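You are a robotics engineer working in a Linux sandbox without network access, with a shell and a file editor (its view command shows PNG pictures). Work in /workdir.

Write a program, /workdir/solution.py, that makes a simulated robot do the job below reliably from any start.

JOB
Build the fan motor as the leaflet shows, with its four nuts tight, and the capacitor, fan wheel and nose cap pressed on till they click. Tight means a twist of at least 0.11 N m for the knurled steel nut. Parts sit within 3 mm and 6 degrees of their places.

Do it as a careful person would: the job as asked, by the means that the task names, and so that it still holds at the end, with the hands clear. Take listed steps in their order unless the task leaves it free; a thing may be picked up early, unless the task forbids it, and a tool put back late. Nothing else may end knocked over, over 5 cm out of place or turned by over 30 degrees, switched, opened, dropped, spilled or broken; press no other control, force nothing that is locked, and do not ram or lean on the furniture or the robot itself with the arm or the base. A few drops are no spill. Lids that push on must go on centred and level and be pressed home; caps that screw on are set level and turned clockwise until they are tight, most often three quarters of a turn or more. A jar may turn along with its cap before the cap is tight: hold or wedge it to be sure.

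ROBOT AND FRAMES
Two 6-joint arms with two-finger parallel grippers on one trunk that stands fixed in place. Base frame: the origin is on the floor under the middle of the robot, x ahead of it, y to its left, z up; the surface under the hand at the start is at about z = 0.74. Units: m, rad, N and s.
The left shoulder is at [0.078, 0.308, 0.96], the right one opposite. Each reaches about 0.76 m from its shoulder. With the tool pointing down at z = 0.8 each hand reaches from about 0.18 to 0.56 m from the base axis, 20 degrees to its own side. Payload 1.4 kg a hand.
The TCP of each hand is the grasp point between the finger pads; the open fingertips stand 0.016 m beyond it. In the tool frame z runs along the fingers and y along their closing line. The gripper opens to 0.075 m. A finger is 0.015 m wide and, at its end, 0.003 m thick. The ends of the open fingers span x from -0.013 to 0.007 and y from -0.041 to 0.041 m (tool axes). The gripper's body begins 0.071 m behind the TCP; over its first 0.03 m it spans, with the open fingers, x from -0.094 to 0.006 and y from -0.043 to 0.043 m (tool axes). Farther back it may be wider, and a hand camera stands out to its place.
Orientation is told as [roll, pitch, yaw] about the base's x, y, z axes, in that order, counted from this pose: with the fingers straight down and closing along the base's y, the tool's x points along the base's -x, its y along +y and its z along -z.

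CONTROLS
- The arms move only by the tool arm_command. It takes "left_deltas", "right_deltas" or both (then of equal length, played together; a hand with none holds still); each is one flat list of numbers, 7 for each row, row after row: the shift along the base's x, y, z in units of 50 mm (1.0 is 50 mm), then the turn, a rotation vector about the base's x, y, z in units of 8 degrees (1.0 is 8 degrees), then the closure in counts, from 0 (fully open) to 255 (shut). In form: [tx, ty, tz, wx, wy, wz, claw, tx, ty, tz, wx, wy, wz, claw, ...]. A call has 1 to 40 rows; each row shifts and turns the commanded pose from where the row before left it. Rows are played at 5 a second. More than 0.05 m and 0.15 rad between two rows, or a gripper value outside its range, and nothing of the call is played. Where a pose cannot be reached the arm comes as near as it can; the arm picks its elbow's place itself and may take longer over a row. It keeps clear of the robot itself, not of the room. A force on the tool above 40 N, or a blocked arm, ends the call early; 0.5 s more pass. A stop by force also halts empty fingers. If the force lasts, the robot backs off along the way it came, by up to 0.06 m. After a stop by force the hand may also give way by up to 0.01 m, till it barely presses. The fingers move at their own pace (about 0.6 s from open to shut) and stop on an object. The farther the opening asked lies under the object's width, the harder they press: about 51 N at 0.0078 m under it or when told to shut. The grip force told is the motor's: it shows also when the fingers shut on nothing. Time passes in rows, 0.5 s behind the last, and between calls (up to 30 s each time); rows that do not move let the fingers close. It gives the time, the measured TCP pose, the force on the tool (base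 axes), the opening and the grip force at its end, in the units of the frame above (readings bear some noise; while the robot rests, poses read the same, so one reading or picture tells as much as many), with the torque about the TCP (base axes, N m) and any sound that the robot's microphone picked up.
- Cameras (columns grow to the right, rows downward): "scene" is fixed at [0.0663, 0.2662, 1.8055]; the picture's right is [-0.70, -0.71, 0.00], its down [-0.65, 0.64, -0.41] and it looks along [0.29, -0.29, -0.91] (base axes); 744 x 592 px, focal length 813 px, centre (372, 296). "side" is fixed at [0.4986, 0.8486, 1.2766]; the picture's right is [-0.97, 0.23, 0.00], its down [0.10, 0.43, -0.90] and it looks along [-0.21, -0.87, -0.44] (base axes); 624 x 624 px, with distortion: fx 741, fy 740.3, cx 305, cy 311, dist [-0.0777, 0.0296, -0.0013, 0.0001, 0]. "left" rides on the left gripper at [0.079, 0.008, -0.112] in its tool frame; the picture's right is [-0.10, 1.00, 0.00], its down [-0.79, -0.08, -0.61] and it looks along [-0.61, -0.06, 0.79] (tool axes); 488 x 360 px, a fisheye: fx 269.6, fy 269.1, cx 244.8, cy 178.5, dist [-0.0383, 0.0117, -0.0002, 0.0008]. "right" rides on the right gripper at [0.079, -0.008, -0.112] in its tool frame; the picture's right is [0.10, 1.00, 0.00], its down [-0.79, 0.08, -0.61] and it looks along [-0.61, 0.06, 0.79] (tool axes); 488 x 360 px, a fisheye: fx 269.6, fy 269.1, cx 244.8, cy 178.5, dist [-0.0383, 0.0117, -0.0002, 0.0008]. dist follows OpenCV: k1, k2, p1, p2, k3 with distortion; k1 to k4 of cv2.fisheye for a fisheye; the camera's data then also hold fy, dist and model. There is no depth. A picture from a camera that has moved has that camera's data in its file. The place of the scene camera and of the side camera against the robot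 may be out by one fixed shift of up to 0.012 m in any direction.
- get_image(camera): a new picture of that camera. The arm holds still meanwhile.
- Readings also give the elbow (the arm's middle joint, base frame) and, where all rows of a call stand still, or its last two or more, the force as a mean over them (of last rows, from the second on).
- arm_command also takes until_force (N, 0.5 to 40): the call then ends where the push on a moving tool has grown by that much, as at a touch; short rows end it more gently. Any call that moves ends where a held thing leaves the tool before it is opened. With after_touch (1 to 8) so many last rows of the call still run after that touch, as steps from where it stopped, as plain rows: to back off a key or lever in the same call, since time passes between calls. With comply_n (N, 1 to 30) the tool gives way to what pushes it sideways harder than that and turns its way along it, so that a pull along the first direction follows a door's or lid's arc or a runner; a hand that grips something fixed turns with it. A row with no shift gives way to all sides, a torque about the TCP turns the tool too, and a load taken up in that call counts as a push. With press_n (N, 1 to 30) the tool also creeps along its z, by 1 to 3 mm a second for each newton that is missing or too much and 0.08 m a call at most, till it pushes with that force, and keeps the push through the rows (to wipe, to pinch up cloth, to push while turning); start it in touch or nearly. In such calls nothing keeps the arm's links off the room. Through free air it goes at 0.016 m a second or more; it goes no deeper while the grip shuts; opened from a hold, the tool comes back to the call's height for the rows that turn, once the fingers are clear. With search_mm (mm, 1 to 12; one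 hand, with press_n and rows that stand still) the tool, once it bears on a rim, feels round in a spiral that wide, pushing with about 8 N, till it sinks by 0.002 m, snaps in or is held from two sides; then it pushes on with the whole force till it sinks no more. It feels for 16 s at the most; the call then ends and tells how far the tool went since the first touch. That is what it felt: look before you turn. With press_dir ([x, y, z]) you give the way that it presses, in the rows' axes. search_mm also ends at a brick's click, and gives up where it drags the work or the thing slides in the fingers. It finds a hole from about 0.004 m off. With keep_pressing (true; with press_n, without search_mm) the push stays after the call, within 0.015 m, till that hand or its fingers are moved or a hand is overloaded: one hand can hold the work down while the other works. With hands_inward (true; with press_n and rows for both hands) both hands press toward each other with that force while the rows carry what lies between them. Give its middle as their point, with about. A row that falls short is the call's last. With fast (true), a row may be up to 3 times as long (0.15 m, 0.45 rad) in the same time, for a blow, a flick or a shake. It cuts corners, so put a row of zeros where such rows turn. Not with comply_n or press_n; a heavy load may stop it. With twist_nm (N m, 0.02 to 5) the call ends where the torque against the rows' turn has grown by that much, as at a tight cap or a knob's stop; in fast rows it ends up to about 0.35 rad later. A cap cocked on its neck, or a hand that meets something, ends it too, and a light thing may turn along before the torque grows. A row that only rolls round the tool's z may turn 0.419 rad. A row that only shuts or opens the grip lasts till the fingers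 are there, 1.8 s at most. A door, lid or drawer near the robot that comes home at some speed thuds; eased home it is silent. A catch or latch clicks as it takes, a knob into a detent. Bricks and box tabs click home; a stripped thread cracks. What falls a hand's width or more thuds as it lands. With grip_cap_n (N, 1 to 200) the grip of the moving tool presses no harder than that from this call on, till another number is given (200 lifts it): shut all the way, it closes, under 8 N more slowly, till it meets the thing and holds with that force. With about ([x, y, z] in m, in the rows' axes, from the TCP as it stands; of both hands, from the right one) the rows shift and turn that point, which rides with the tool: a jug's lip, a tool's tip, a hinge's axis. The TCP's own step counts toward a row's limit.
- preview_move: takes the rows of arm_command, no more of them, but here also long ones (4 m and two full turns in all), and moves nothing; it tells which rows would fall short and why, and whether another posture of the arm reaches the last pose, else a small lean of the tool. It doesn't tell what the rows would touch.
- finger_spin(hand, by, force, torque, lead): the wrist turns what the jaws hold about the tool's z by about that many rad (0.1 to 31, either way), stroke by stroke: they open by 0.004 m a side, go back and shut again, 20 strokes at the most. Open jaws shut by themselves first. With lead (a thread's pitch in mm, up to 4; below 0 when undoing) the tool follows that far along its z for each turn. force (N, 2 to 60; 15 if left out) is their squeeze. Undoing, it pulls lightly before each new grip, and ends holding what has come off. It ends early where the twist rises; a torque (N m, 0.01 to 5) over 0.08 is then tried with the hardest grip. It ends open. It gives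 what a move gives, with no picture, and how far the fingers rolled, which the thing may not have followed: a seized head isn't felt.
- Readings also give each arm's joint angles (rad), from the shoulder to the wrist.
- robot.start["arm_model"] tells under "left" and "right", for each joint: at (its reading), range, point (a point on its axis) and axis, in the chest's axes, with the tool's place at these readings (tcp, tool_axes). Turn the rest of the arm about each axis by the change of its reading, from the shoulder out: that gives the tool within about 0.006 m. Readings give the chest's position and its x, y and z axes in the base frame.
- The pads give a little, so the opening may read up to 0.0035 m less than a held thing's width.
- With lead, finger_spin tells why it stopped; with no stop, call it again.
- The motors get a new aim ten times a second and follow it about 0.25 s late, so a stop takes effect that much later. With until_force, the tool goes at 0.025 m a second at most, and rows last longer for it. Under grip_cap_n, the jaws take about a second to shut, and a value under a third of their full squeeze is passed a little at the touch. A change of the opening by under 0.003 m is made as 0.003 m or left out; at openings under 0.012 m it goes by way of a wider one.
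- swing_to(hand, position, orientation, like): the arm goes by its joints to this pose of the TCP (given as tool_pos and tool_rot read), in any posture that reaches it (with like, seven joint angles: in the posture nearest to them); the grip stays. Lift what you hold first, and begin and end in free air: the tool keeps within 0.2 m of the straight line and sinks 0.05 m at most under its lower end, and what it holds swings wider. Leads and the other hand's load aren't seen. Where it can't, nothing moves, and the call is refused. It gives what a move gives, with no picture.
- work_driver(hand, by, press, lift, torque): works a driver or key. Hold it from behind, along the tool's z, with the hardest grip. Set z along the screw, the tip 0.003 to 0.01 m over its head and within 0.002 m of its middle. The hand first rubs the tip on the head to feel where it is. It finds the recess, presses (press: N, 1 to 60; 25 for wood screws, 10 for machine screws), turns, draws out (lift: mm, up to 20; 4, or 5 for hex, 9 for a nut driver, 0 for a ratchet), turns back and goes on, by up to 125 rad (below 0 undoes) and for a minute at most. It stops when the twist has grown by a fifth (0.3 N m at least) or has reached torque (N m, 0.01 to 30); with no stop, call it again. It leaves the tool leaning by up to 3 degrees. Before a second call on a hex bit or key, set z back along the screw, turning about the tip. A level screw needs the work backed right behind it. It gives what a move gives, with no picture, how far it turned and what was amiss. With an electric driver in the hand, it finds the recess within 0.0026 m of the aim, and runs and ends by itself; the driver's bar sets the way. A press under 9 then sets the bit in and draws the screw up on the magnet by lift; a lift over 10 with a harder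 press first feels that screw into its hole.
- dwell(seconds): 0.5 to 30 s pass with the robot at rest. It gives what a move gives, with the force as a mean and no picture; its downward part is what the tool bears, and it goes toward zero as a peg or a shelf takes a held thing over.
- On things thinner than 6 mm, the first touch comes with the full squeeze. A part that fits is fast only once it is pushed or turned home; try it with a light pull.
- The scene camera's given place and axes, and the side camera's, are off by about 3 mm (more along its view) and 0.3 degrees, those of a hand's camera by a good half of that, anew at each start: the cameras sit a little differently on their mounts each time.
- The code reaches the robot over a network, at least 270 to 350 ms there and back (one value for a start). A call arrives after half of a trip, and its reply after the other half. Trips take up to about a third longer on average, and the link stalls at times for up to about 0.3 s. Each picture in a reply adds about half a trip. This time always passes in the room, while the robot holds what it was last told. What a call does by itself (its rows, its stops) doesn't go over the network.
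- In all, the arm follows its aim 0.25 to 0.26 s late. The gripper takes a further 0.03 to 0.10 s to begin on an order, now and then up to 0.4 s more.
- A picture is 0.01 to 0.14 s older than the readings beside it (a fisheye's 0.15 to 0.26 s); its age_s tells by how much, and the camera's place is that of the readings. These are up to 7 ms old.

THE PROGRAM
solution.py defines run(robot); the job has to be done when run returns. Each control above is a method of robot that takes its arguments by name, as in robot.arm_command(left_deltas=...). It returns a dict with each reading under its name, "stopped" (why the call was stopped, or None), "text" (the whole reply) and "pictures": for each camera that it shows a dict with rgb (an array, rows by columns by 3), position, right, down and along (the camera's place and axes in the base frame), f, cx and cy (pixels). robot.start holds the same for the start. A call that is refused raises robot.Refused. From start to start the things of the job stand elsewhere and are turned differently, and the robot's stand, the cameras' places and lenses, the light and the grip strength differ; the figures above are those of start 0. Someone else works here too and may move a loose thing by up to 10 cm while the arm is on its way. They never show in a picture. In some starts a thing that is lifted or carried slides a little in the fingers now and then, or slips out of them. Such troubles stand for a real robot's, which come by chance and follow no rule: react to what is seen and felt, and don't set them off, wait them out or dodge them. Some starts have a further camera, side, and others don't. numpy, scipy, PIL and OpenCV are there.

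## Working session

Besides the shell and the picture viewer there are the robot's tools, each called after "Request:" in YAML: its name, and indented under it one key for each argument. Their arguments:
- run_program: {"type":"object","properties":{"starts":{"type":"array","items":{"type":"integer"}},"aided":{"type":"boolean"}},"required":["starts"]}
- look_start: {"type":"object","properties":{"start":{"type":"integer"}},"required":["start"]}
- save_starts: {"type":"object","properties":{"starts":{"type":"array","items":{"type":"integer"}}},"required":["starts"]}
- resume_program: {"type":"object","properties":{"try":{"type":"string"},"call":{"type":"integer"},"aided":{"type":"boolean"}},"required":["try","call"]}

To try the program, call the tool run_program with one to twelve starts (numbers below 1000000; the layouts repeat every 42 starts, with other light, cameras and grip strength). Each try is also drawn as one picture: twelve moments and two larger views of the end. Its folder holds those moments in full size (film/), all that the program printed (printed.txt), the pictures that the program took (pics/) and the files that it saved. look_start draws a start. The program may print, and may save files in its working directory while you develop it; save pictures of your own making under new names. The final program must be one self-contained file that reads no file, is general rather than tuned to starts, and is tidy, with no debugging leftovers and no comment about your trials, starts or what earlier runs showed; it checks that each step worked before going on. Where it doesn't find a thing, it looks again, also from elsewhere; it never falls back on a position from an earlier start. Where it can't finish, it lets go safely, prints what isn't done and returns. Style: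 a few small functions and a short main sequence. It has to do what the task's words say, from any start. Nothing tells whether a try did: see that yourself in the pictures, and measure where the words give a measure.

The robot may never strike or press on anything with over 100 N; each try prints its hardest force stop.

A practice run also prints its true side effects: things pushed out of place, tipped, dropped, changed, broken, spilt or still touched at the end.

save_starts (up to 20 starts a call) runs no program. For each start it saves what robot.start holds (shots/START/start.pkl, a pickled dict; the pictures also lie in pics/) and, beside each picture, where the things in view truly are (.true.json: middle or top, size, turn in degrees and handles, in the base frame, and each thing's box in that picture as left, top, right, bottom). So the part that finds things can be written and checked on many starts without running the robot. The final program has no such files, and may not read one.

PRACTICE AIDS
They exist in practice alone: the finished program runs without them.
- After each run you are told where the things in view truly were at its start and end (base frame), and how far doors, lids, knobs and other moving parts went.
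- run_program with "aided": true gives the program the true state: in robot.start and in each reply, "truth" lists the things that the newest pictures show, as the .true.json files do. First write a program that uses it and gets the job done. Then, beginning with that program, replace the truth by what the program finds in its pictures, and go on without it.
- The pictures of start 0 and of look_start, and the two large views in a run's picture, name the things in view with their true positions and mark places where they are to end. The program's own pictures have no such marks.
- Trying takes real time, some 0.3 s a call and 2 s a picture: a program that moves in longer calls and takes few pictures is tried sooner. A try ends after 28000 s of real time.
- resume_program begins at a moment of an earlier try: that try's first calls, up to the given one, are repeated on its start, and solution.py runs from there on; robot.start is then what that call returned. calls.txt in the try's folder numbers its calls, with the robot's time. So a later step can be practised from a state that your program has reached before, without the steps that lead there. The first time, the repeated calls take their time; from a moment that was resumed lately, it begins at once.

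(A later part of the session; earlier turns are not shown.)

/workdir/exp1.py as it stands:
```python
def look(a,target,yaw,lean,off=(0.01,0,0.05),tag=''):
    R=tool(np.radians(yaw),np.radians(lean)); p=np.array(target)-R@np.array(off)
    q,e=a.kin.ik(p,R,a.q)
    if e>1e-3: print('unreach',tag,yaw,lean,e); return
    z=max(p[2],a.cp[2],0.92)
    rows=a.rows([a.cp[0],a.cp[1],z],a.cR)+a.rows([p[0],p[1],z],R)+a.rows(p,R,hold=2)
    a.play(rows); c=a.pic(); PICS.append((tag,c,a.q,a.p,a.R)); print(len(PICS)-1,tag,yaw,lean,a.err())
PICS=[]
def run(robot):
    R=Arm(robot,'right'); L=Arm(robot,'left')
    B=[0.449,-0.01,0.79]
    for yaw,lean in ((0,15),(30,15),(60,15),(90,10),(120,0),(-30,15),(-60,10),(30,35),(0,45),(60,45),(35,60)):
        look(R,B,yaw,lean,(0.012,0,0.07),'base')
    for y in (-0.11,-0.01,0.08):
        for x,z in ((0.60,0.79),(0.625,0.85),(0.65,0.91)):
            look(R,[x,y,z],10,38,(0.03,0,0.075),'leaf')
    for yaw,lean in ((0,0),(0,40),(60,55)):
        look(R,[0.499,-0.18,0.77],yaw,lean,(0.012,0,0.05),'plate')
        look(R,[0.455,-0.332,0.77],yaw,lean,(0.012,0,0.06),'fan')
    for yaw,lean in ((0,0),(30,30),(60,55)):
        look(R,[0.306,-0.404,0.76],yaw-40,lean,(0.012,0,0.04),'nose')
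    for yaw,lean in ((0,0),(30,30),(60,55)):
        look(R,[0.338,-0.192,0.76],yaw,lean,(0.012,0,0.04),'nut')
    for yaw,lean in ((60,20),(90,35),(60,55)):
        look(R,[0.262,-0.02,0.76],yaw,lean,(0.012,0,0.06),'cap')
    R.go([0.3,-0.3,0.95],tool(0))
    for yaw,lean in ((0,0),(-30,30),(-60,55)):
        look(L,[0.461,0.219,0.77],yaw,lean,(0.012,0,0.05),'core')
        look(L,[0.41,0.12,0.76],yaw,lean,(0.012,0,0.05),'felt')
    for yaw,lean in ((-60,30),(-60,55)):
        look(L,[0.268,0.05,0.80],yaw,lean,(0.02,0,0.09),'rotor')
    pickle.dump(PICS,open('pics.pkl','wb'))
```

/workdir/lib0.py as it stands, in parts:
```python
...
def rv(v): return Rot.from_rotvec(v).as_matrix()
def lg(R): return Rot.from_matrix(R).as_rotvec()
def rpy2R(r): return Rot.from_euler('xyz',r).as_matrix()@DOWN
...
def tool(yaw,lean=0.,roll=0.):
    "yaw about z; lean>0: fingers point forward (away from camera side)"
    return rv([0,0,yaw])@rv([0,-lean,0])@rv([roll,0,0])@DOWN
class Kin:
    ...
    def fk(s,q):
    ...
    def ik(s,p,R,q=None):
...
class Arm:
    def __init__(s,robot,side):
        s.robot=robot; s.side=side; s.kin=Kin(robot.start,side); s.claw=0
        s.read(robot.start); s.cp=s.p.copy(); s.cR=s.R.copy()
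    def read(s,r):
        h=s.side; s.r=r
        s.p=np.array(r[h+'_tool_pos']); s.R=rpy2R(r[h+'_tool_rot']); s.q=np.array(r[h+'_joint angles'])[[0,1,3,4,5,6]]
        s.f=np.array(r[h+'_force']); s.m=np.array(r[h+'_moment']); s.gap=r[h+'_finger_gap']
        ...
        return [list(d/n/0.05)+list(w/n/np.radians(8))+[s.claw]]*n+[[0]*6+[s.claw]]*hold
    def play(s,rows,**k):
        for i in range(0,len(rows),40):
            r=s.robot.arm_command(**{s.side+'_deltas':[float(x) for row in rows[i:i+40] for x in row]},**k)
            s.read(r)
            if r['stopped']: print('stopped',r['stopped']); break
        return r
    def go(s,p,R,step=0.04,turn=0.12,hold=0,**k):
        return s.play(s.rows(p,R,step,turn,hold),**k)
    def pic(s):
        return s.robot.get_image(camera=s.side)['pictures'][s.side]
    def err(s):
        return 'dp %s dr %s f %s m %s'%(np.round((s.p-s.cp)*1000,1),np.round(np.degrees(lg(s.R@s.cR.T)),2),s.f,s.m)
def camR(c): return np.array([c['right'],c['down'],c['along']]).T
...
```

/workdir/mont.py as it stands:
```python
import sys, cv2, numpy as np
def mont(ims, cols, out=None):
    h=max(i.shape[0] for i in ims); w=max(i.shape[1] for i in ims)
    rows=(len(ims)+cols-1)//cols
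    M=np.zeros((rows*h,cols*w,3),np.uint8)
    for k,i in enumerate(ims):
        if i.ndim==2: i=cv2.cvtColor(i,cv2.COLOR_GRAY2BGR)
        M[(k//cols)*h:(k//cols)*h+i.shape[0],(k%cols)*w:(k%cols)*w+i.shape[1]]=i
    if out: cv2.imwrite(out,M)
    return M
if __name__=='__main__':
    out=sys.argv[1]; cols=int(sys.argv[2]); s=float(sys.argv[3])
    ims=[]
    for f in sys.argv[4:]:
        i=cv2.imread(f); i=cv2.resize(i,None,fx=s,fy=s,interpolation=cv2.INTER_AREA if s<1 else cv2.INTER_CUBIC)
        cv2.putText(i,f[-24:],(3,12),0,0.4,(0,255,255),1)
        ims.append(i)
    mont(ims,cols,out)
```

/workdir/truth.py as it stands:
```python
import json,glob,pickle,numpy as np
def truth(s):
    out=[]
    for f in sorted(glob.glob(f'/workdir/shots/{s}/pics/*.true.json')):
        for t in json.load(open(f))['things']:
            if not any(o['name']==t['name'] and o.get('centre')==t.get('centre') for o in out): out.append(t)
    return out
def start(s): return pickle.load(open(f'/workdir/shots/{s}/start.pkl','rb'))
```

Request:
run_program:
  starts: [0]

```text
start 0: the program ran to its end; ended at 73 s after 75 calls; force stops 0; side effects: none; picture: runs/005_start0/film.png
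truly, at the start (base frame, m): bronze bush middle [0.39, 0.113, 0.759], turned -14.0 degrees; oil felt ring middle [0.429, 0.13, 0.762], turned -90.0 degrees; wound motor core middle [0.461, 0.219, 0.769], turned -161.0 degrees; motor rotor middle [0.268, 0.05, 0.813], turned -2.0 degrees; red shaft collar middle [0.534, 0.065, 0.757], turned -142.0 degrees; black stud sleeve middle [0.376, 0.287, 0.76], turned 177.0 degrees; black stud sleeve middle [0.388, 0.188, 0.76], turned 121.0 degrees; black stud sleeve middle [0.528, 0.22, 0.76], turned -109.0 degrees; black stud sleeve middle [0.345, -0.114, 0.76], turned 4.0 degrees; bearing plate middle [0.499, -0.18, 0.769], turned -90.0 degrees; knurled steel nut middle [0.439, -0.163, 0.758], turned -180.0 degrees; knurled steel nut middle [0.338, -0.192, 0.758], turned -153.0 degrees; knurled steel nut middle [0.339, -0.277, 0.758], turned -167.0 degrees; knurled steel nut middle [0.345, -0.323, 0.758], turned 122.0 degrees; black run capacitor middle [0.262, -0.001, 0.758], turned -169.0 degrees; teal fan wheel middle [0.455, -0.332, 0.77], turned 81.0 degrees
truly, at the end (base frame, m): bronze bush middle [0.39, 0.113, 0.759], turned -14.0 degrees; oil felt ring middle [0.429, 0.13, 0.762], turned -90.0 degrees; wound motor core middle [0.461, 0.219, 0.769], turned -161.0 degrees; motor rotor middle [0.268, 0.05, 0.813], turned -2.0 degrees; red shaft collar middle [0.534, 0.065, 0.757], turned -142.0 degrees; black stud sleeve middle [0.376, 0.287, 0.76], turned 177.0 degrees; black stud sleeve middle [0.388, 0.188, 0.76], turned 121.0 degrees; black stud sleeve middle [0.528, 0.22, 0.76], turned -109.0 degrees; black stud sleeve middle [0.345, -0.114, 0.76], turned 4.0 degrees; bearing plate middle [0.499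, -0.18, 0.769], turned -90.0 degrees; knurled steel nut middle [0.439, -0.163, 0.758], turned -180.0 degrees; knurled steel nut middle [0.338, -0.192, 0.758], turned -153.0 degrees; knurled steel nut middle [0.339, -0.277, 0.758], turned -167.0 degrees; knurled steel nut middle [0.345, -0.323, 0.758], turned 122.0 degrees; black run capacitor middle [0.262, -0.001, 0.758], turned -169.0 degrees; teal fan wheel middle [0.455, -0.332, 0.77], turned 81.0 degrees
705716
unreach leaf 10 38 0.0446590625303999
unreach leaf 10 38 0.019564978875746823
unreach leaf 10 38 0.04723445121104455
unreach leaf 10 38 0.0780617441939997
14 plate 0 0 dp [-69.7 186.2 129.9] dr [  3.69 -10.84 102.1 ] f [5.3 5.2 1.1] m [ 0.24 -0.3   0.01]
15 fan 0 0 dp [-28.  335.6 123.7] dr [  3.73 -10.78 102.11] f [6.  4.1 1.2] m [ 0.15 -0.24  0.  ]
16 plate 0 40 dp [-37.3 184.3 141. ] dr [-31.62  17.58  97.59] f [8.  6.3 2. ] m [ 0.23 -0.18 -0.03]
17 fan 0 40 dp [ 12.9 335.6 136.8] dr [-31.65  17.31  97.51] f [-1.9 -1.  -2.4] m [ 0.28 -0.27  0.  ]
18 plate 60 55 dp [-45.6 211.5 154.8] dr [-47.38   1.92  37.35] f [-2.9 -2.2 -3.9] m [ 0.26 -0.25  0.05]
19 fan 60 55 dp [  2.8 370.4 151.5] dr [-47.34   1.66  37.19] f [ 3.5  3.  -1.3] m [ 0.22 -0.25 -0.03]
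20 nose -40 0 dp [122.3 414.6 169.8] dr [ -1.32 -14.91 141.99] f [-2.9 -1.7 -3.8] m [ 0.29 -0.3   0.01]
21 nose -10 30 dp [139.4 404.3 172.6] dr [-22.92  11.27 109.28] f [7.  6.6 1.8] m [ 0.29 -0.27  0.03]
22 nose 20 55 dp [150.7 411.  182.3] dr [-46.62  18.43  74.66] f [5.6 5.  1. ] m [ 0.15 -0.15  0.04]
23 nut 0 0 dp [ 82.8 190.3 177.7] dr [  3.39 -12.5  102.11] f [-0.7  0.5 -3. ] m [ 0.26 -0.27 -0.01]
24 nut 30 30 dp [101.6 194.6 180.7] dr [-23.03   2.31  69.79] f [-1.6 -1.4 -2.1] m [ 0.2  -0.24 -0.03]
25 nut 60 55 dp [105.8 211.2 191.8] dr [-46.81   0.51  36.76] f [-5.7 -5.3 -4. ] m [ 0.26 -0.22  0.01]
26 cap 60 20 dp [173.9  25.7 166.7] dr [-11.65  -6.01  41.03] f [8.3 7.8 2.1] m [ 0.2  -0.2  -0.01]
27 cap 90 35 dp [166.   39.6 174.8] dr [-24.5   -9.91  10.15] f [4.6 5.2 2.9] m [ 0.17 -0.2   0.02]
28 cap 60 55 dp [188.2  52.3 189.4] dr [-46.48  -0.33  36.55] f [-2.6 -1.7 -4.1] m [ 0.24 -0.21 -0.01]
29 core 0 0 dp [ -3.6  13.  144. ] dr [-0.69 -3.09 -0.25] f [-8.6  1.5 -6. ] m [-0.13 -0.48 -0.01]
30 felt 0 0 dp [ 46.7 112.  154.5] dr [-0.7  -3.09 -0.3 ] f [-1.5  0.5 -3.3] m [-0.1  -0.43 -0.02]
31 core -30 30 dp [ 20.7   6.  147.4] dr [ 6.38 26.15 28.97] f [ 8.9 -0.9  0.1] m [-0.05 -0.44  0.03]
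32 felt -30 30 dp [ 71.2 105.1 159.1] dr [ 6.31 25.93 29.04] f [ 6.1 -1.   0.7] m [-0.1  -0.46 -0.01]
33 core -60 55 dp [ 23.  -16.8 162.6] dr [26.18 46.59 55.14] f [-3.5  0.5 -4.5] m [-0.13 -0.45  0.01]
34 felt -60 55 dp [ 70.1  84.3 175.5] dr [26.17 46.83 55.37] f [ 7.1 -2.1  1.5] m [-0.04 -0.35 -0.01]
35 rotor -60 30 dp [209.1 158.8  87.4] dr [13.19 23.91 58.58] f [ 4.9  0.4 -0.6] m [-0.09 -0.37 -0.03]
36 rotor -60 55 dp [226.9 128.9 109.4] dr [25.97 46.11 55.38] f [-7.1  0.8 -4.5] m [-0.11 -0.48 -0.03]
```

```bash
cd /workdir; head -24 runs/005_start0/printed.txt; head -40 runs/005_start0/calls.txt | tr '\n' ';'
```

```text
0 base 0 15 dp [-1.3  0.2  0.7] dr [0.17 0.1  0.16] f [1.6 1.5 1.3] m [0.   0.06 0.04]
1 base 30 15 dp [-0.4  0.2  1.7] dr [ 0.21 -0.36 -0.38] f [-0.5 -0.1  1.8] m [-0.03  0.01 -0.03]
2 base 60 15 dp [-0.2 -0.4  2.5] dr [-0.08 -0.27 -0.66] f [0.2 0.8 1.8] m [-0.02  0.06 -0.09]
3 base 90 10 dp [-1.4 -1.5 -2.6] dr [-0.09  0.34 -0.33] f [6.9 5.  0.1] m [-0.04  0.01 -0.06]
4 base 120 0 dp [ 9.2  0.3 57.1] dr [  7.98  -0.09 -18.29] f [5.2 5.5 0.3] m [ 0.24 -0.23 -0.06]
5 base -30 15 dp [12.3 10.1 62.6] dr [ -9.17   4.08 131.03] f [-5.7 -4.  -3.9] m [ 0.37 -0.37 -0.03]
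6 base -60 10 dp [ 9.2 15.3 67.7] dr [ -7.57  -0.78 161.27] f [-7.  -6.1 -4.3] m [ 0.44 -0.52 -0.01]
7 base 30 35 dp [26.3 23.7 76.3] dr [-28.13   8.5   69.42] f [6.2 4.2 0.8] m [ 0.23 -0.2  -0.03]
8 base 0 45 dp [44.6 11.1 88.5] dr [-35.54  22.21  96.24] f [-5.7 -3.8 -4.2] m [ 0.38 -0.39 -0.03]
9 base 60 45 dp [24.4 46.7 89.7] dr [-37.55   1.14  38.62] f [-5.3 -4.4 -4.2] m [ 0.4  -0.45 -0.02]
10 base 35 60 dp [ 44.7  39.8 105.8] dr [-52.37  15.88  59.78] f [-0.6 -0.8 -3.5] m [ 0.33 -0.31  0.01]
11 leaf 10 38 dp [-128.9  112.4   77.5] dr [-30.23  14.02  88.21] f [6.1 4.8 0.1] m [ 0.3  -0.31 -0.01]
12 leaf 10 38 dp [-153.8  112.7   20.6] dr [-30.31  13.54  88.17] f [-2.3 -1.7 -3.2] m [ 0.39 -0.34  0.02]
unreach leaf 10 38 0.011469370038842613
13 leaf 10 38 dp [-132.8   23.8   82.7] dr [-30.43  12.5   88.26] f [-8.5 -6.6 -5.5] m [ 0.35 -0.37  0.05]
unreach leaf 10 38 0.04020999726705716
unreach leaf 10 38 0.0446590625303999
unreach leaf 10 38 0.019564978875746823
unreach leaf 10 38 0.04723445121104455
unreach leaf 10 38 0.0780617441939997
14 plate 0 0 dp [-69.7 186.2 129.9] dr [  3.69 -10.84 102.1 ] f [5.3 5.2 1.1] m [ 0.24 -0.3   0.01]
15 fan 0 0 dp [-28.  335.6 123.7] dr [  3.73 -10.78 102.11] f [6.  4.1 1.2] m [ 0.15 -0.24  0.  ]
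16 plate 0 40 dp [-37.3 184.3 141. ] dr [-31.62  17.58  97.59] f [8.  6.3 2. ] m [ 0.23 -0.18 -0.03]
17 fan 0 40 dp [ 12.9 335.6 136.8] dr [-31.65  17.31  97.51] f [-1.9 -1.  -2.4] m [ 0.28 -0.27  0.  ]
1 3.4 s arm_command;2 3.7 s get_image;3 7.0 s arm_command;4 7.3 s get_image;5 10.6 s arm_command;6 11.0 s get_image;7 14.2 s arm_command;8 14.6 s get_image;9 16.6 s arm_command;10 17.0 s get_image;11 18.3 s arm_command;12 18.6 s get_image;13 19.9 s arm_command;14 20.2 s get_image;15 21.5 s arm_command;16 21.8 s get_image;17 23.1 s arm_command;18 23.4 s get_image;19 24.7 s arm_command;20 25.1 s get_image;21 26.3 s arm_command;22 26.7 s get_image;23 27.9 s arm_command;24 28.3 s get_image;25 29.5 s arm_command;26 29.9 s get_image;27 31.4 s arm_command;28 31.7 s get_image;29 33.3 s arm_command;30 33.6 s get_image;31 34.9 s arm_command;32 35.2 s get_image;33 36.6 s arm_command;34 37.0 s get_image;35 38.3 s arm_command;36 38.7 s get_image;37 40.0 s arm_command;38 40.3 s get_image;39 41.6 s arm_command;40 41.9 s get_image;
```

View /workdir/runs/005_start0/film.png

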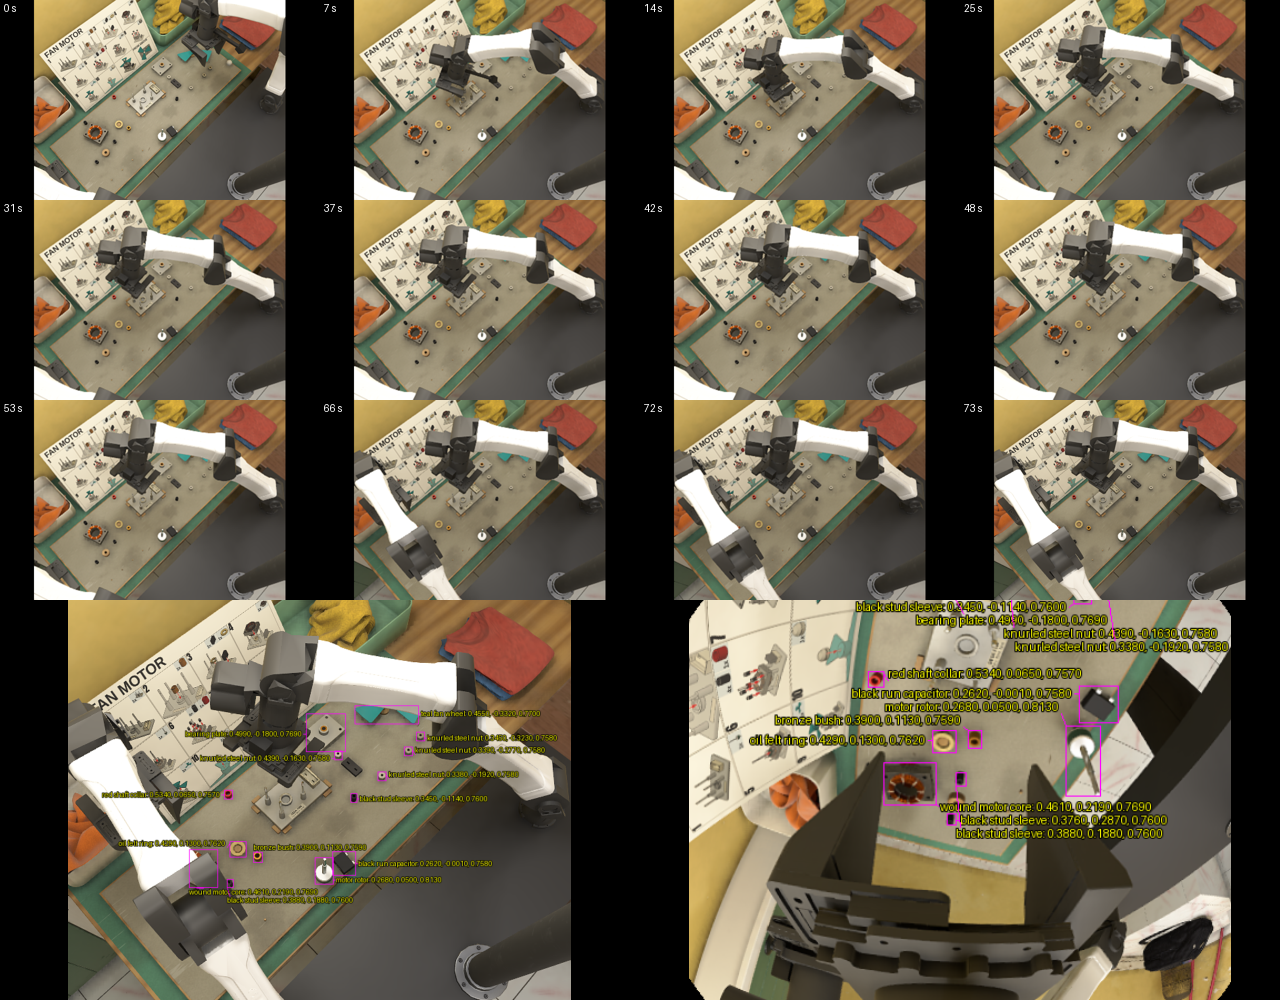

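```bash
cd /workdir; python3 -c "
from lib0 import *
from truth import *
from mont import mont
P=pickle.load(open('runs/005_start0/pics.pkl','rb'))
st=start(0)
for i,(tag,c,q,p,R) in enumerate(P):
    if i in (0,1,2,3,4,5,29,35):
        k=Kin(st,'right' if i<29 else 'left')
        a,B,_,_=k.fk(q)
        print(i,q,np.round((a-p)*1000,2),np.round(np.degrees(lg(B@R.T)),2), np.round(1000*R.T@(c['position']-p),2), np.round(np.degrees(lg(R.T@camR(c))),2))
mont([cv2.resize(P[i][1]['rgb'][...,::-1],None,fx=2,fy=2,interpolation=cv2.INTER_CUBIC) for i in range(4)],2,'v/a.png')
for s in range(4):
    st=start(s)
    for h in ('left','right'):
        c=st['pictures'][h]; R=rpy2R(st[h+'_tool_rot']); print(s,h,np.round(1000*R.T@(c['position']-st[h+'_tool_pos']),2), np.round(np.degrees(lg(R.T@camR(c))),2))
"
```

```text
0 [0.649 0.822 1.126 0.984 1.723 0.632] [ 0.1  -0.33 -0.38] [ 0.02  0.1  -0.08] [  77.68   -8.15 -113.41] [-30.58 -27.81  81.12]
1 [0.644 0.792 1.175 0.908 1.606 0.122] [-0.08 -0.13  0.6 ] [-0.09 -0.03  0.  ] [  78.18   -8.56 -113.46] [-30.44 -27.87  81.09]
2 [ 0.635  0.803  1.154  0.939  1.475 -0.387] [ 0.23 -0.48 -0.18] [-0.03 -0.05 -0.15] [  78.75   -8.7  -113.43] [-30.46 -27.91  81.08]
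3 [ 0.661  0.941  0.918  1.178  1.431 -0.895] [0.67 0.05 0.13] [ 0.07 -0.03 -0.07] [  79.18   -8.58 -113.58] [-30.4  -27.8   81.11]
4 [ 0.702  1.016  0.545  1.475  1.48  -1.07 ] [-0.26  0.18  0.53] [0.04 0.1  0.13] [  79.18   -8.7  -113.74] [-30.53 -27.73  81.05]
5 [ 0.702  1.014  0.525  1.471  1.48  -1.07 ] [-0.12  0.47  0.34] [ 0.09 -0.07  0.05] [  79.43   -8.24 -113.49] [-30.41 -27.79  81.06]
29 [0.148 0.74  0.867 1.48  1.567 0.143] [-0.33  0.15 -0.02] [ 0.03  0.04 -0.05] [  79.53    8.02 -111.66] [-28.57 -31.53  91.76]
35 [0.148 0.698 0.89  1.484 1.569 0.145] [0.16 0.44 0.22] [-0.11 -0.03  0.01] [  79.43    8.52 -111.65] [-28.42 -31.56  91.75]
0 left [  79.58    7.87 -111.75] [-28.52 -31.59  91.83]
0 right [  78.31   -8.14 -113.28] [-30.67 -27.87  81.12]
1 left [  79.08    7.22 -111.82] [-28.49 -31.4   91.77]
1 right [  78.72   -7.   -113.24] [-30.65 -27.74  81.1 ]
2 left [  79.05    7.6  -112.04] [-28.25 -31.43  91.73]
2 right [  78.8    -7.01 -113.49] [-30.47 -27.76  81.07]
3 left [  79.63    7.8  -111.56] [-28.49 -31.33  91.68]
3 right [  78.21   -8.01 -113.29] [-30.66 -27.7   80.99]
```

View /workdir/v/a.png

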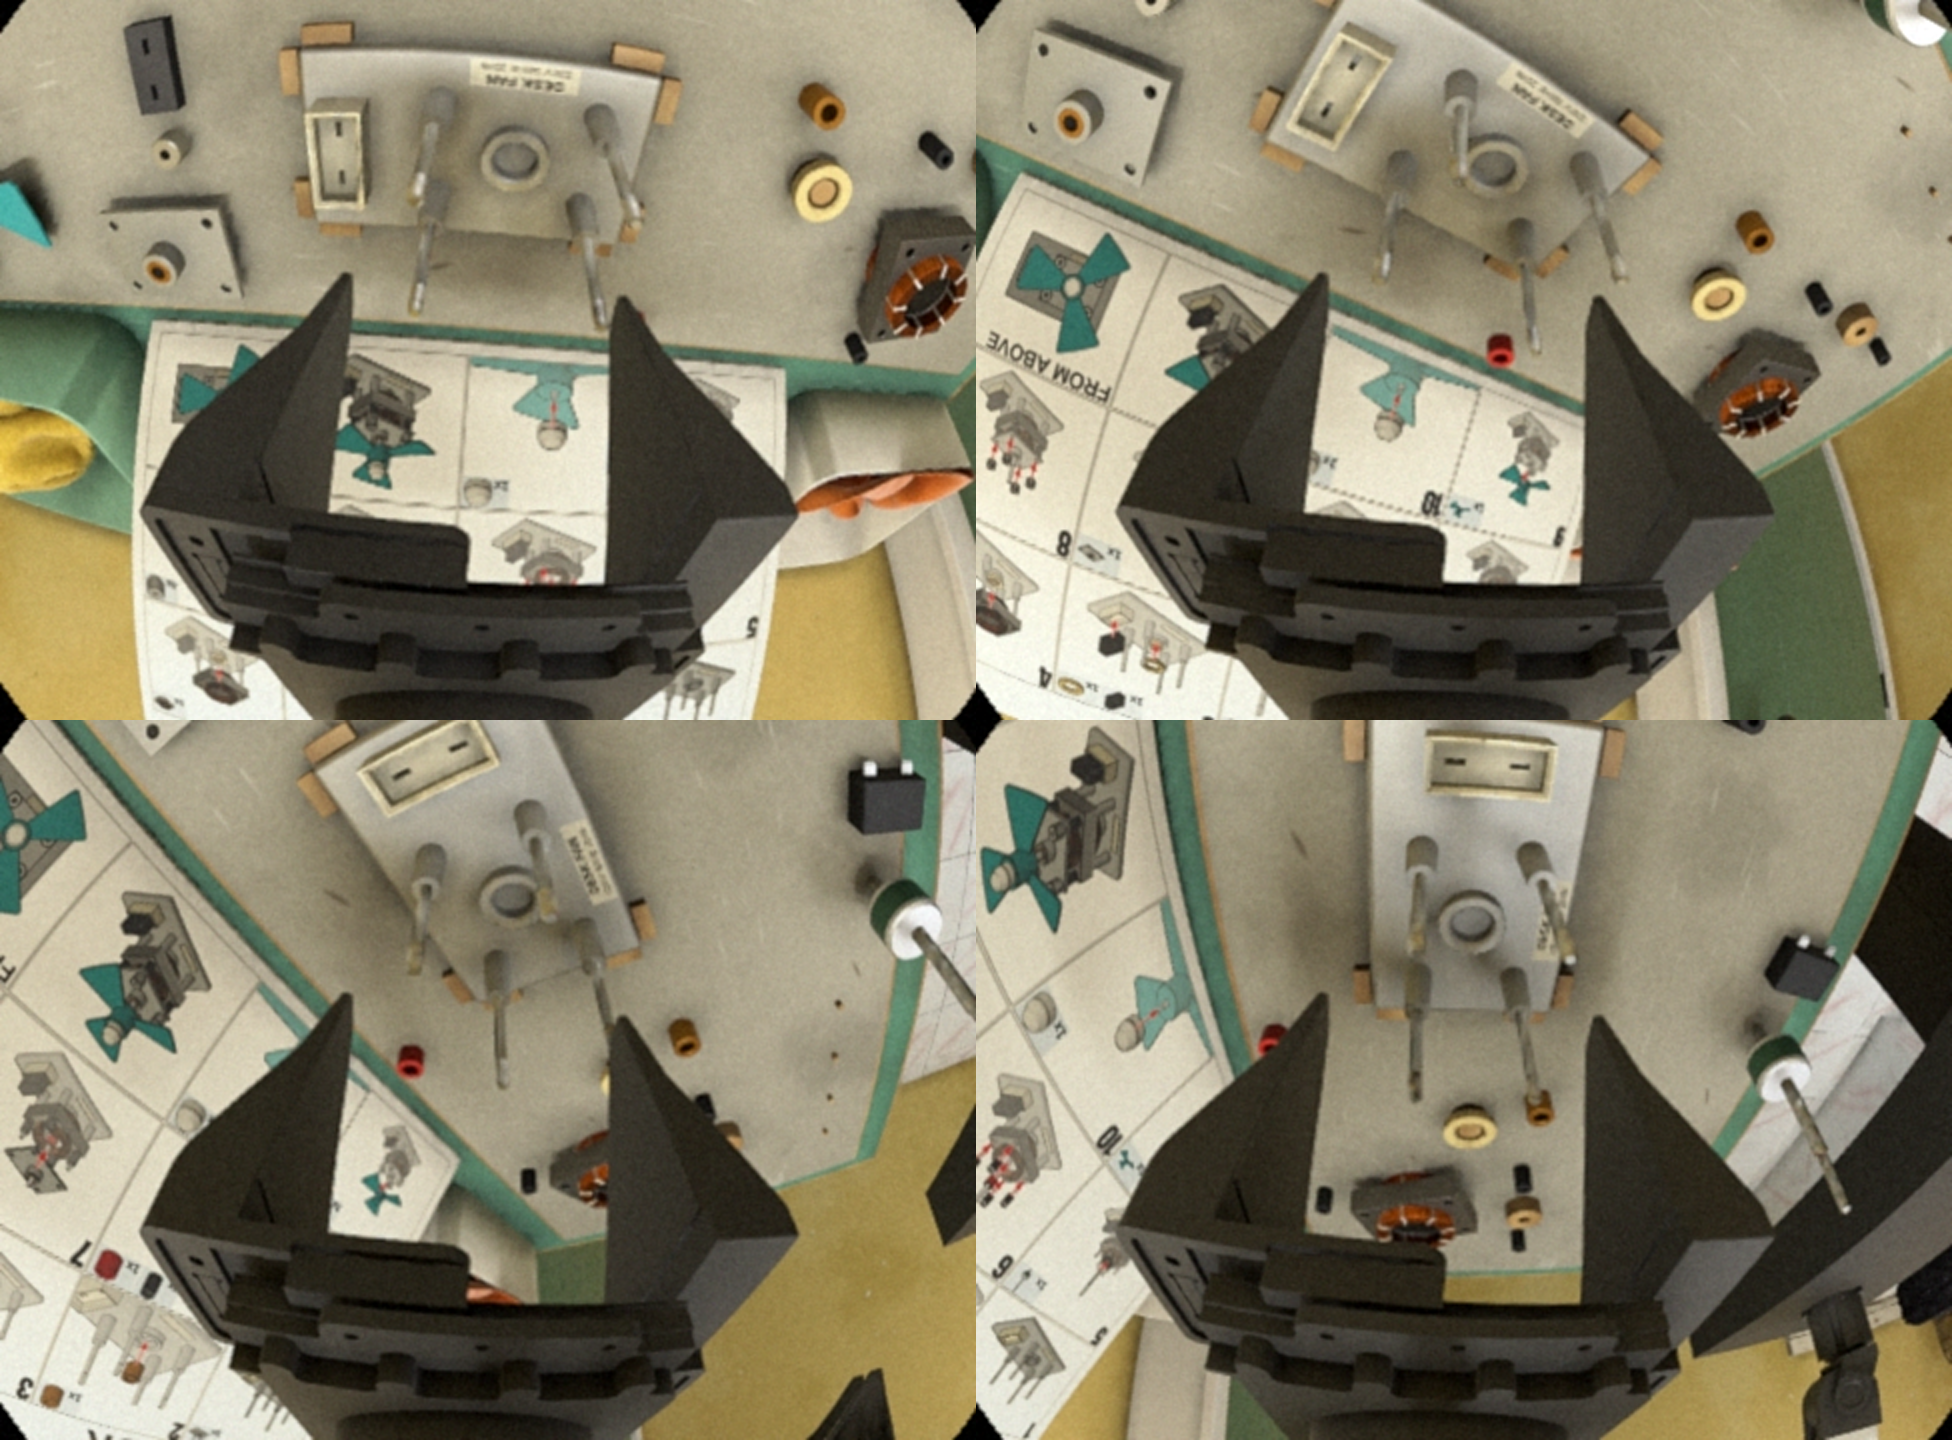

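```bash
cd /workdir; python3 - <<'E'
s=open('lib0.py').read()
s=s.replace("s.read(robot.start); s.cp=s.p.copy(); s.cR=s.R.copy()","s.read(robot.start); s.cq=s.kin.at.copy(); s.cp,s.cR=s.kin.fk(s.cq)[:2]")
s=s.replace("    def play(s","""    def rowsq(s,q,step=0.04,turn=0.12,hold=0):
        q0=s.cq.copy(); n=1
        while True:
            P=[s.kin.fk(q0+(q-q0)*k/n)[:2] for k in range(n+1)]
            if all(np.linalg.norm(a[0]-b[0])<=step and np.linalg.norm(lg(a[1]@b[1].T))<=turn for a,b in zip(P,P[1:])): break
            n+=1
        rows=[]
        for p,R in P[1:]: rows+=s.rows(p,R,0.05,0.15)
        s.cq=np.array(q)
        return rows+[[0]*6+[s.claw]]*hold
    def lifted(s,q,z):
        p,R=s.kin.fk(q)[:2]
        if p[2]>=z: return q
        out=np.array([p[0]-0.06,p[1]-s.kin.pt[0][1],0]); out/=np.linalg.norm(out)
        for k in range(12):
            qq,e=s.kin.ik(np.r_[p[:2],z],rv(np.cross(out,[0,0,1])*0.06*k)@R,q)
            if e<1e-4 and (qq-s.kin.rng[:,0]>0.06).all() and (s.kin.rng[:,1]-qq>0.06).all() and qq[2]>0.3: return qq
        return None
    def play(s""")
open('lib0.py','w').write(s)
s=open('exp1.py').read()
i=s.index('PICS=[]')
s='''def look(a,target,yaw,lean,off=(0.01,0,0.05),tag=''):
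    R=tool(np.radians(yaw),np.radians(lean)); p=np.array(target)-R@np.array(off)
    q,e=a.kin.ik(p,R,a.q)
    if e>1e-4 or abs(q[3])>1.46 or q[2]<0.3 or abs(q[5])>2: print('unreach',tag,yaw,lean,e); return
    u=a.lifted(a.cq,0.92); v=a.lifted(q,0.92)
    if u is None or v is None: print('nolift'); return
    a.play(a.rowsq(u)+a.rowsq(v)+a.rowsq(q,hold=2)); c=a.pic(); PICS.append((tag,c,a.q,a.p,a.R,a.cq,a.side)); print(len(PICS)-1,tag,yaw,lean,a.err(),np.round(a.q-a.cq,3))
'''+s[i:]
s=s.replace("(120,0),","(115,15),").replace("look(R,[x,y,z],10,38,(0.03,0,0.075),'leaf')","look(R,[x,y,z],20,62,(0.0,0,0.05),'leaf')").replace("R.go([0.3,-0.3,0.95],tool(0))","R.play(R.rowsq(R.lifted(R.cq,0.95))+R.rowsq(R.kin.at))")
s=s.replace("    for yaw,lean in ((0,0),(-30,30),(-60,55)):","    for yaw,lean in ((0,15),(-30,15),(-60,15),(-90,10),(30,15),(-35,40),(-35,60)):\n        look(L,B,yaw,lean,(0.012,0,0.07),'base')\n    for yaw,lean in ((0,0),(-30,30),(-60,55)):")
open('exp1.py','w').write(s)
E
cat lib0.py exp1.py > solution.py
```

```text
(no output)
```

Request:
run_program:
  starts: [0]

```text
start 0: the program ran to its end; ended at 214 s after 101 calls; force stops 1, the hardest at 49 N; side effects: none; picture: runs/006_start0/film.png
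truly, at the start (base frame, m): bronze bush middle [0.39, 0.113, 0.759], turned -14.0 degrees; oil felt ring middle [0.429, 0.13, 0.762], turned -90.0 degrees; wound motor core middle [0.461, 0.219, 0.769], turned -161.0 degrees; motor rotor middle [0.268, 0.05, 0.813], turned -2.0 degrees; red shaft collar middle [0.534, 0.065, 0.757], turned -142.0 degrees; black stud sleeve middle [0.376, 0.287, 0.76], turned 177.0 degrees; black stud sleeve middle [0.388, 0.188, 0.76], turned 121.0 degrees; black stud sleeve middle [0.528, 0.22, 0.76], turned -109.0 degrees; black stud sleeve middle [0.345, -0.114, 0.76], turned 4.0 degrees; bearing plate middle [0.499, -0.18, 0.769], turned -90.0 degrees; knurled steel nut middle [0.439, -0.163, 0.758], turned -180.0 degrees; knurled steel nut middle [0.338, -0.192, 0.758], turned -153.0 degrees; knurled steel nut middle [0.339, -0.277, 0.758], turned -167.0 degrees; knurled steel nut middle [0.345, -0.323, 0.758], turned 122.0 degrees; black run capacitor middle [0.262, -0.001, 0.758], turned -169.0 degrees; teal fan wheel middle [0.455, -0.332, 0.77], turned 81.0 degrees
truly, at the end (base frame, m): bronze bush middle [0.39, 0.113, 0.759], turned -14.0 degrees; oil felt ring middle [0.429, 0.13, 0.762], turned -90.0 degrees; wound motor core middle [0.461, 0.219, 0.769], turned -161.0 degrees; motor rotor middle [0.268, 0.05, 0.813], turned -2.0 degrees; red shaft collar middle [0.534, 0.065, 0.757], turned -142.0 degrees; black stud sleeve middle [0.376, 0.287, 0.76], turned 177.0 degrees; black stud sleeve middle [0.388, 0.188, 0.76], turned 121.0 degrees; black stud sleeve middle [0.528, 0.22, 0.76], turned -109.0 degrees; black stud sleeve middle [0.345, -0.114, 0.76], turned 4.0 degrees; bearing plate middle [0.499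, -0.18, 0.769], turned -90.0 degrees; knurled steel nut middle [0.439, -0.163, 0.758], turned -180.0 degrees; knurled steel nut middle [0.413, -0.228, 0.758], turned -141.0 degrees; knurled steel nut middle [0.339, -0.277, 0.758], turned -167.0 degrees; knurled steel nut middle [0.345, -0.323, 0.758], turned 122.0 degrees; black run capacitor middle [0.262, -0.001, 0.758], turned -169.0 degrees; teal fan wheel middle [0.455, -0.332, 0.77], turned 81.0 degrees
]
32 cap 60 20 dp [ 4.4 -5.4 25.1] dr [-0.43  0.06  0.16] f [-0.2  0.3  1.9] m [-0.03  0.01  0.02] [-0.018 -0.056 -0.048  0.113 -0.003 -0.021]
33 cap 90 35 dp [ 3.5 -6.9 22.9] dr [-1.03 -0.42 -0.68] f [0.3 0.8 2.1] m [-0.01  0.01 -0.04] [-0.015 -0.075 -0.038  0.123  0.015 -0.011]
34 cap 60 55 dp [ 7.1 -4.8 31.8] dr [-0.87  0.08 -0.3 ] f [0.8 0.8 3. ] m [-0.04  0.06 -0.03] [-0.035 -0.248 -0.053  0.317 -0.019 -0.024]
35 base 0 15 dp [-1.9 -0.4 -1.2] dr [ 0.    0.68 -0.23] f [ 6.7 -5.1  0.5] m [0.   0.06 0.01] [-0.     0.005 -0.006  0.009 -0.009 -0.002]
36 base -30 15 dp [-0.8  0.5 -2. ] dr [0.5  0.43 0.32] f [ 5.7 -5.6  0.2] m [ 0.04 -0.01  0.05] [-0.     0.009 -0.01   0.013  0.004  0.005]
37 base -60 15 dp [ 0.1  0.2 -4.4] dr [0.63 0.37 0.41] f [ 6.7 -6.1  0.4] m [0.06 0.   0.01] [ 0.     0.015 -0.012  0.008  0.007  0.007]
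38 base -90 10 dp [-2.3  2.5 -0.5] dr [0.49 0.11 0.2 ] f [ 7.8 -5.2  0.5] m [0.04 0.07 0.02] [ 0.001 -0.016  0.031 -0.009  0.006  0.002]
39 base 30 15 dp [-0.5  0.1  1.3] dr [-0.25  0.11 -0.25] f [-0.4 -0.2  1.4] m [ 0.    0.04 -0.01] [-0.    -0.008  0.006 -0.002 -0.003 -0.004]
40 base -35 40 dp [-1.3  2.2  0.4] dr [ 0.12 -0.21  0.41] f [-0.4  0.2  1.9] m [0.03 0.04 0.04] [ 0.001 -0.008  0.01  -0.003  0.006  0.004]
41 base -35 60 dp [-1.5  1.3 -0.7] dr [0.03 0.2  0.07] f [-0.1  0.1  2.2] m [-0.04  0.07 -0.01] [-0.    -0.003  0.006  0.001  0.001  0.003]
42 core 0 0 dp [1.8 1.  1.4] dr [ 0.4  -0.17 -0.11] f [-1.1  0.7  1.5] m [ 0.06  0.01 -0.03] [-0.001  0.003 -0.012  0.007  0.007 -0.001]
43 felt 0 0 dp [-1.   0.6 -0.7] dr [ 0.11 -0.11 -0.11] f [-0.4 -0.5  2.9] m [0.01 0.   0.  ] [-0.001 -0.004  0.012 -0.007  0.003 -0.001]
44 core -30 30 dp [-1.6  2.   0.9] dr [0.16 0.28 0.32] f [-0.3 -0.9  2.2] m [0.04 0.04 0.06] [-0.005 -0.006  0.002  0.008  0.003  0.001]
45 felt -30 30 dp [-1.1  1.1  1.5] dr [-0.11  0.3  -0.11] f [-1.6  1.8  1.8] m [0.02 0.   0.02] [-0.004 -0.007  0.001  0.01  -0.006 -0.003]
46 core -60 55 dp [-1.6  1.9 -0.6] dr [0.19 0.11 0.13] f [0.  0.6 2. ] m [0.03 0.05 0.04] [-0.005 -0.002  0.003  0.008  0.001 -0.01 ]
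47 felt -60 55 dp [-0.4 -0.4  0.8] dr [-0.07  0.11 -0.41] f [0.1 0.3 2.4] m [-0.02  0.02 -0.03] [ 0.    -0.004 -0.005  0.013 -0.005 -0.005]
48 rotor -60 30 dp [ 1.4 -0.8 -1.3] dr [ 0.08  0.05 -0.28] f [-1.4 -0.1  1.9] m [-0.01  0.02  0.  ] [-0.002  0.01  -0.004 -0.002 -0.001 -0.005]
49 rotor -60 55 dp [ 0.8 -0.2  5.8] dr [0.39 0.11 0.32] f [-1.5 -0.6  2.2] m [0.05 0.04 0.04] [ 0.005 -0.025 -0.024  0.054  0.012  0.003]
```

```bash
cd /workdir; head -42 runs/006_start0/printed.txt | cut -c1-150; python3 -c "
from lib0 import *
from mont import mont
P=pickle.load(open('runs/006_start0/pics.pkl','rb'))
mont([cv2.resize(P[i][1]['rgb'][::-1,::-1,::-1],None,fx=2,fy=2,interpolation=cv2.INTER_CUBIC)[200:] for i in range(len(P)) if P[i][0]=='leaf'],2,'v/a.png')
"
```

```text
0 base 0 15 dp [-0.3  0.5  1.7] dr [0.11 0.22 0.26] f [0.5 0.4 1.6] m [0.01 0.05 0.04] [-0.     0.001 -0.01   0.01  -0.005 -0.005]
1 base 30 15 dp [-1.2 -0.3 -0.2] dr [-0.2   0.01 -0.54] f [-1.6 -1.  -0.2] m [-0.03  0.01 -0.02] [ 0.002 -0.004  0.006 -0.001  0.006  0.011]
2 base 60 15 dp [-0.2 -0.5  2.3] dr [-0.04  0.02 -0.41] f [0.5 1.  1.7] m [-0.02  0.05 -0.08] [-0.001 -0.004 -0.003  0.007  0.001  0.006]
3 base 90 10 dp [-1.4 -1.  -2.9] dr [-0.32  0.   -0.5 ] f [ 7.6  5.6 -0.1] m [-0.03  0.01 -0.06] [ 0.001 -0.001  0.014 -0.01   0.004  0.01 ]
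4 base 115 15 dp [-1.  -1.3 -2.2] dr [-0.54  0.24 -0.41] f [ 7.9  5.6 -0.4] m [-0.08  0.03  0.  ] [ 0.002  0.007 -0.003  0.006  0.005  0.007]
5 base -30 15 dp [-0.9  0.6 -1.8] dr [0.1  0.39 0.06] f [6.8 4.4 0.1] m [0.01 0.03 0.04] [-0.     0.005  0.    -0.    -0.006 -0.001]
6 base -60 10 dp [-1.3 -1.2  2.4] dr [ 0.01 -0.19  0.44] f [ 0.8 -0.2  2.6] m [-0.05 -0.01  0.06] [ 0.001 -0.017  0.022 -0.009  0.002 -0.007]
7 base 30 35 dp [ 0.4 -1.6  2.5] dr [ 0.25 -0.06 -0.25] f [0.9 0.4 2.4] m [ 0.    0.05 -0.05] [-0.004 -0.009  0.004  0.003  0.     0.002]
8 base 0 45 dp [ 0.1 -1.2  7.9] dr [ 0.2  -0.09  0.09] f [-5.3 -1.9 13.7] m [0.48 0.2  0.29] [-0.003 -0.022 -0.003  0.019 -0.003 -0.004]
9 base 60 45 dp [-0.6  0.7  0.1] dr [-0.17  0.1  -0.64] f [-1.2  0.5  2.6] m [-0.03  0.03 -0.05] [ 0.005 -0.003  0.002 -0.001  0.013  0.012]
10 base 35 60 dp [ 1.4 -1.2  2. ] dr [-0.08 -0.04  0.15] f [-0.7  0.9  2.5] m [-0.03 -0.02  0.01] [-0.005 -0.008 -0.002  0.01  -0.005 -0.006]
11 leaf 20 62 dp [-1.6 -0.5 -0.4] dr [ 0.07  0.21 -0.27] f [0.  0.3 2.3] m [ 0.01  0.03 -0.01] [-0.001 -0.004  0.005  0.002  0.002  0.004]
12 leaf 20 62 dp [-0.8 -0.6  2. ] dr [ 0.04  0.2  -0.09] f [ 0.2 -0.6  2.3] m [ 0.01  0.09 -0.05] [-0.001 -0.008 -0.002  0.015  0.001  0.002]
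13 leaf 20 62 dp [ 1.1 -0.2  2.3] dr [ 0.18 -0.17 -0.2 ] f [-5.8 -1.4  0. ] m [ 0.02 -0.03 -0.1 ] [-0.    -0.001 -0.005  0.002  0.002  0.003]
14 leaf 20 62 dp [1.4 3.3 2.4] dr [-0.29  0.08  0.34] f [-0.1  0.4  2. ] m [-0.03  0.07  0.05] [ 0.004  0.    -0.019  0.024 -0.001 -0.003]
15 leaf 20 62 dp [0.4 0.2 1.1] dr [-0.01  0.19 -0.19] f [-0.9  1.2  1.9] m [-0.02  0.04 -0.04] [ 0.     0.    -0.01   0.014  0.003  0.003]
16 leaf 20 62 dp [-0.2 -0.8  2.7] dr [ 0.27 -0.2  -0.22] f [-5.8 -2.9  1.2] m [ 0.04 -0.06 -0.07] [-0.    -0.007  0.004 -0.002  0.001  0.003]
17 leaf 20 62 dp [-0.6  1.6  2. ] dr [-0.26  0.15  0.44] f [-0.5  0.8  2.4] m [-0.07  0.02  0.03] [ 0.002 -0.003 -0.006  0.011 -0.001 -0.004]
18 leaf 20 62 dp [-0.3 -0.9  2.6] dr [ 0.09  0.16 -0.15] f [0.1 0.5 2.2] m [-0.01  0.03  0.  ] [-0.001 -0.007 -0.     0.01   0.001  0.003]
19 leaf 20 62 dp [0.6 0.2 2.8] dr [ 0.37 -0.17 -0.13] f [-6.2 -4.1 -1.1] m [ 0.07 -0.02 -0.03] [-0.    -0.002 -0.005  0.001  0.002  0.004]
20 plate 0 0 dp [-1.6 -1.4  4. ] dr [ 0.   -0.11  0.11] f [ 0.8 -0.3  1.3] m [-0.01  0.08  0.  ] [-0.002 -0.021  0.023 -0.003  0.    -0.004]
21 fan 0 0 dp [ 0.2 -0.1  0.9] dr [-0.11  0.11 -0.17] f [-1.6  0.8  0.9] m [-0.02  0.02 -0.03] [-0.001  0.002 -0.007  0.007  0.002  0.003]
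22 plate 0 40 dp [-1.4  0.3 -0.1] dr [-0.09  0.01  0.44] f [0.9 1.4 0.8] m [0.01 0.05 0.04] [ 0.002 -0.005  0.005 -0.001 -0.003 -0.005]
23 fan 0 40 dp [-1.3  0.3  2. ] dr [-0.   -0.11 -0.23] f [0.4 0.5 1.9] m [ 0.01  0.04 -0.01] [ 0.001 -0.012  0.005  0.006  0.002  0.004]
24 plate 60 55 dp [ 0.6 -1.7  0.7] dr [-0.28 -0.03 -0.42] f [ 0.2 -0.6  2.3] m [-0.01  0.03 -0.02] [-0.002 -0.004  0.001 -0.002  0.007  0.002]
25 fan 60 55 dp [-0.2 -1.7  0.4] dr [-0.49 -0.06  0.08] f [-0.3 -0.2  1.7] m [-0.03  0.02  0.01] [-0.003 -0.002 -0.002  0.005  0.008 -0.006]
26 nose -40 0 dp [-1.  -0.5  2. ] dr [ 0.29 -0.1   0.41] f [-1.  -0.4  2.2] m [0.05 0.02 0.03] [-0.005 -0.008  0.     0.005 -0.005 -0.011]
27 nose -10 30 dp [ 1.8 -2.  10. ] dr [-0.   -0.02 -0.2 ] f [-0.9  0.2  2.5] m [ 0.01  0.04 -0.03] [-0.004 -0.035 -0.027  0.063  0.     0.   ]
stopped stopped in row 17 (right hand): the force on the tool passed its limit at 49 N (the readings are from after the stop); the commanded pose is n
28 nose 20 55 dp [ 2.2 -7.9 20.3] dr [-0.54  1.51 -0.86] f [ 1.5  1.2 -1.6] m [-0.08  0.29 -0.04] [ 0.005 -0.117 -0.055  0.171  0.033  0.013]
29 nut 0 0 dp [ 4.6 -6.6 21.9] dr [-0.29  0.63  0.  ] f [-4.7 -0.1  1. ] m [ 0.04  0.   -0.01] [-0.022 -0.031 -0.057  0.098  0.002 -0.022]
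30 nut 30 30 dp [ 2.9 -8.5 22.6] dr [-0.69  0.5  -0.58] f [-0.5 -0.6  2.2] m [-0.06  0.03  0.01] [-0.029 -0.078 -0.052  0.144 -0.001 -0.02 ]
31 nut 60 55 dp [ 4.5 -7.8 21.6] dr [-0.84  0.14 -0.83] f [-0.7  0.2  2.8] m [-0.05  0.06 -0.06] [-0.023 -0.124 -0.043  0.186  0.007 -0.024]
32 cap 60 20 dp [ 4.4 -5.4 25.1] dr [-0.43  0.06  0.16] f [-0.2  0.3  1.9] m [-0.03  0.01  0.02] [-0.018 -0.056 -0.048  0.113 -0.003 -0.021]
33 cap 90 35 dp [ 3.5 -6.9 22.9] dr [-1.03 -0.42 -0.68] f [0.3 0.8 2.1] m [-0.01  0.01 -0.04] [-0.015 -0.075 -0.038  0.123  0.015 -0.011]
34 cap 60 55 dp [ 7.1 -4.8 31.8] dr [-0.87  0.08 -0.3 ] f [0.8 0.8 3. ] m [-0.04  0.06 -0.03] [-0.035 -0.248 -0.053  0.317 -0.019 -0.024]
35 base 0 15 dp [-1.9 -0.4 -1.2] dr [ 0.    0.68 -0.23] f [ 6.7 -5.1  0.5] m [0.   0.06 0.01] [-0.     0.005 -0.006  0.009 -0.009 -0.002]
36 base -30 15 dp [-0.8  0.5 -2. ] dr [0.5  0.43 0.32] f [ 5.7 -5.6  0.2] m [ 0.04 -0.01  0.05] [-0.     0.009 -0.01   0.013  0.004  0.005]
37 base -60 15 dp [ 0.1  0.2 -4.4] dr [0.63 0.37 0.41] f [ 6.7 -6.1  0.4] m [0.06 0.   0.01] [ 0.     0.015 -0.012  0.008  0.007  0.007]
38 base -90 10 dp [-2.3  2.5 -0.5] dr [0.49 0.11 0.2 ] f [ 7.8 -5.2  0.5] m [0.04 0.07 0.02] [ 0.001 -0.016  0.031 -0.009  0.006  0.002]
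39 base 30 15 dp [-0.5  0.1  1.3] dr [-0.25  0.11 -0.25] f [-0.4 -0.2  1.4] m [ 0.    0.04 -0.01] [-0.    -0.008  0.006 -0.002 -0.003 -0.004]
40 base -35 40 dp [-1.3  2.2  0.4] dr [ 0.12 -0.21  0.41] f [-0.4  0.2  1.9] m [0.03 0.04 0.04] [ 0.001 -0.008  0.01  -0.003  0.006  0.004]
```

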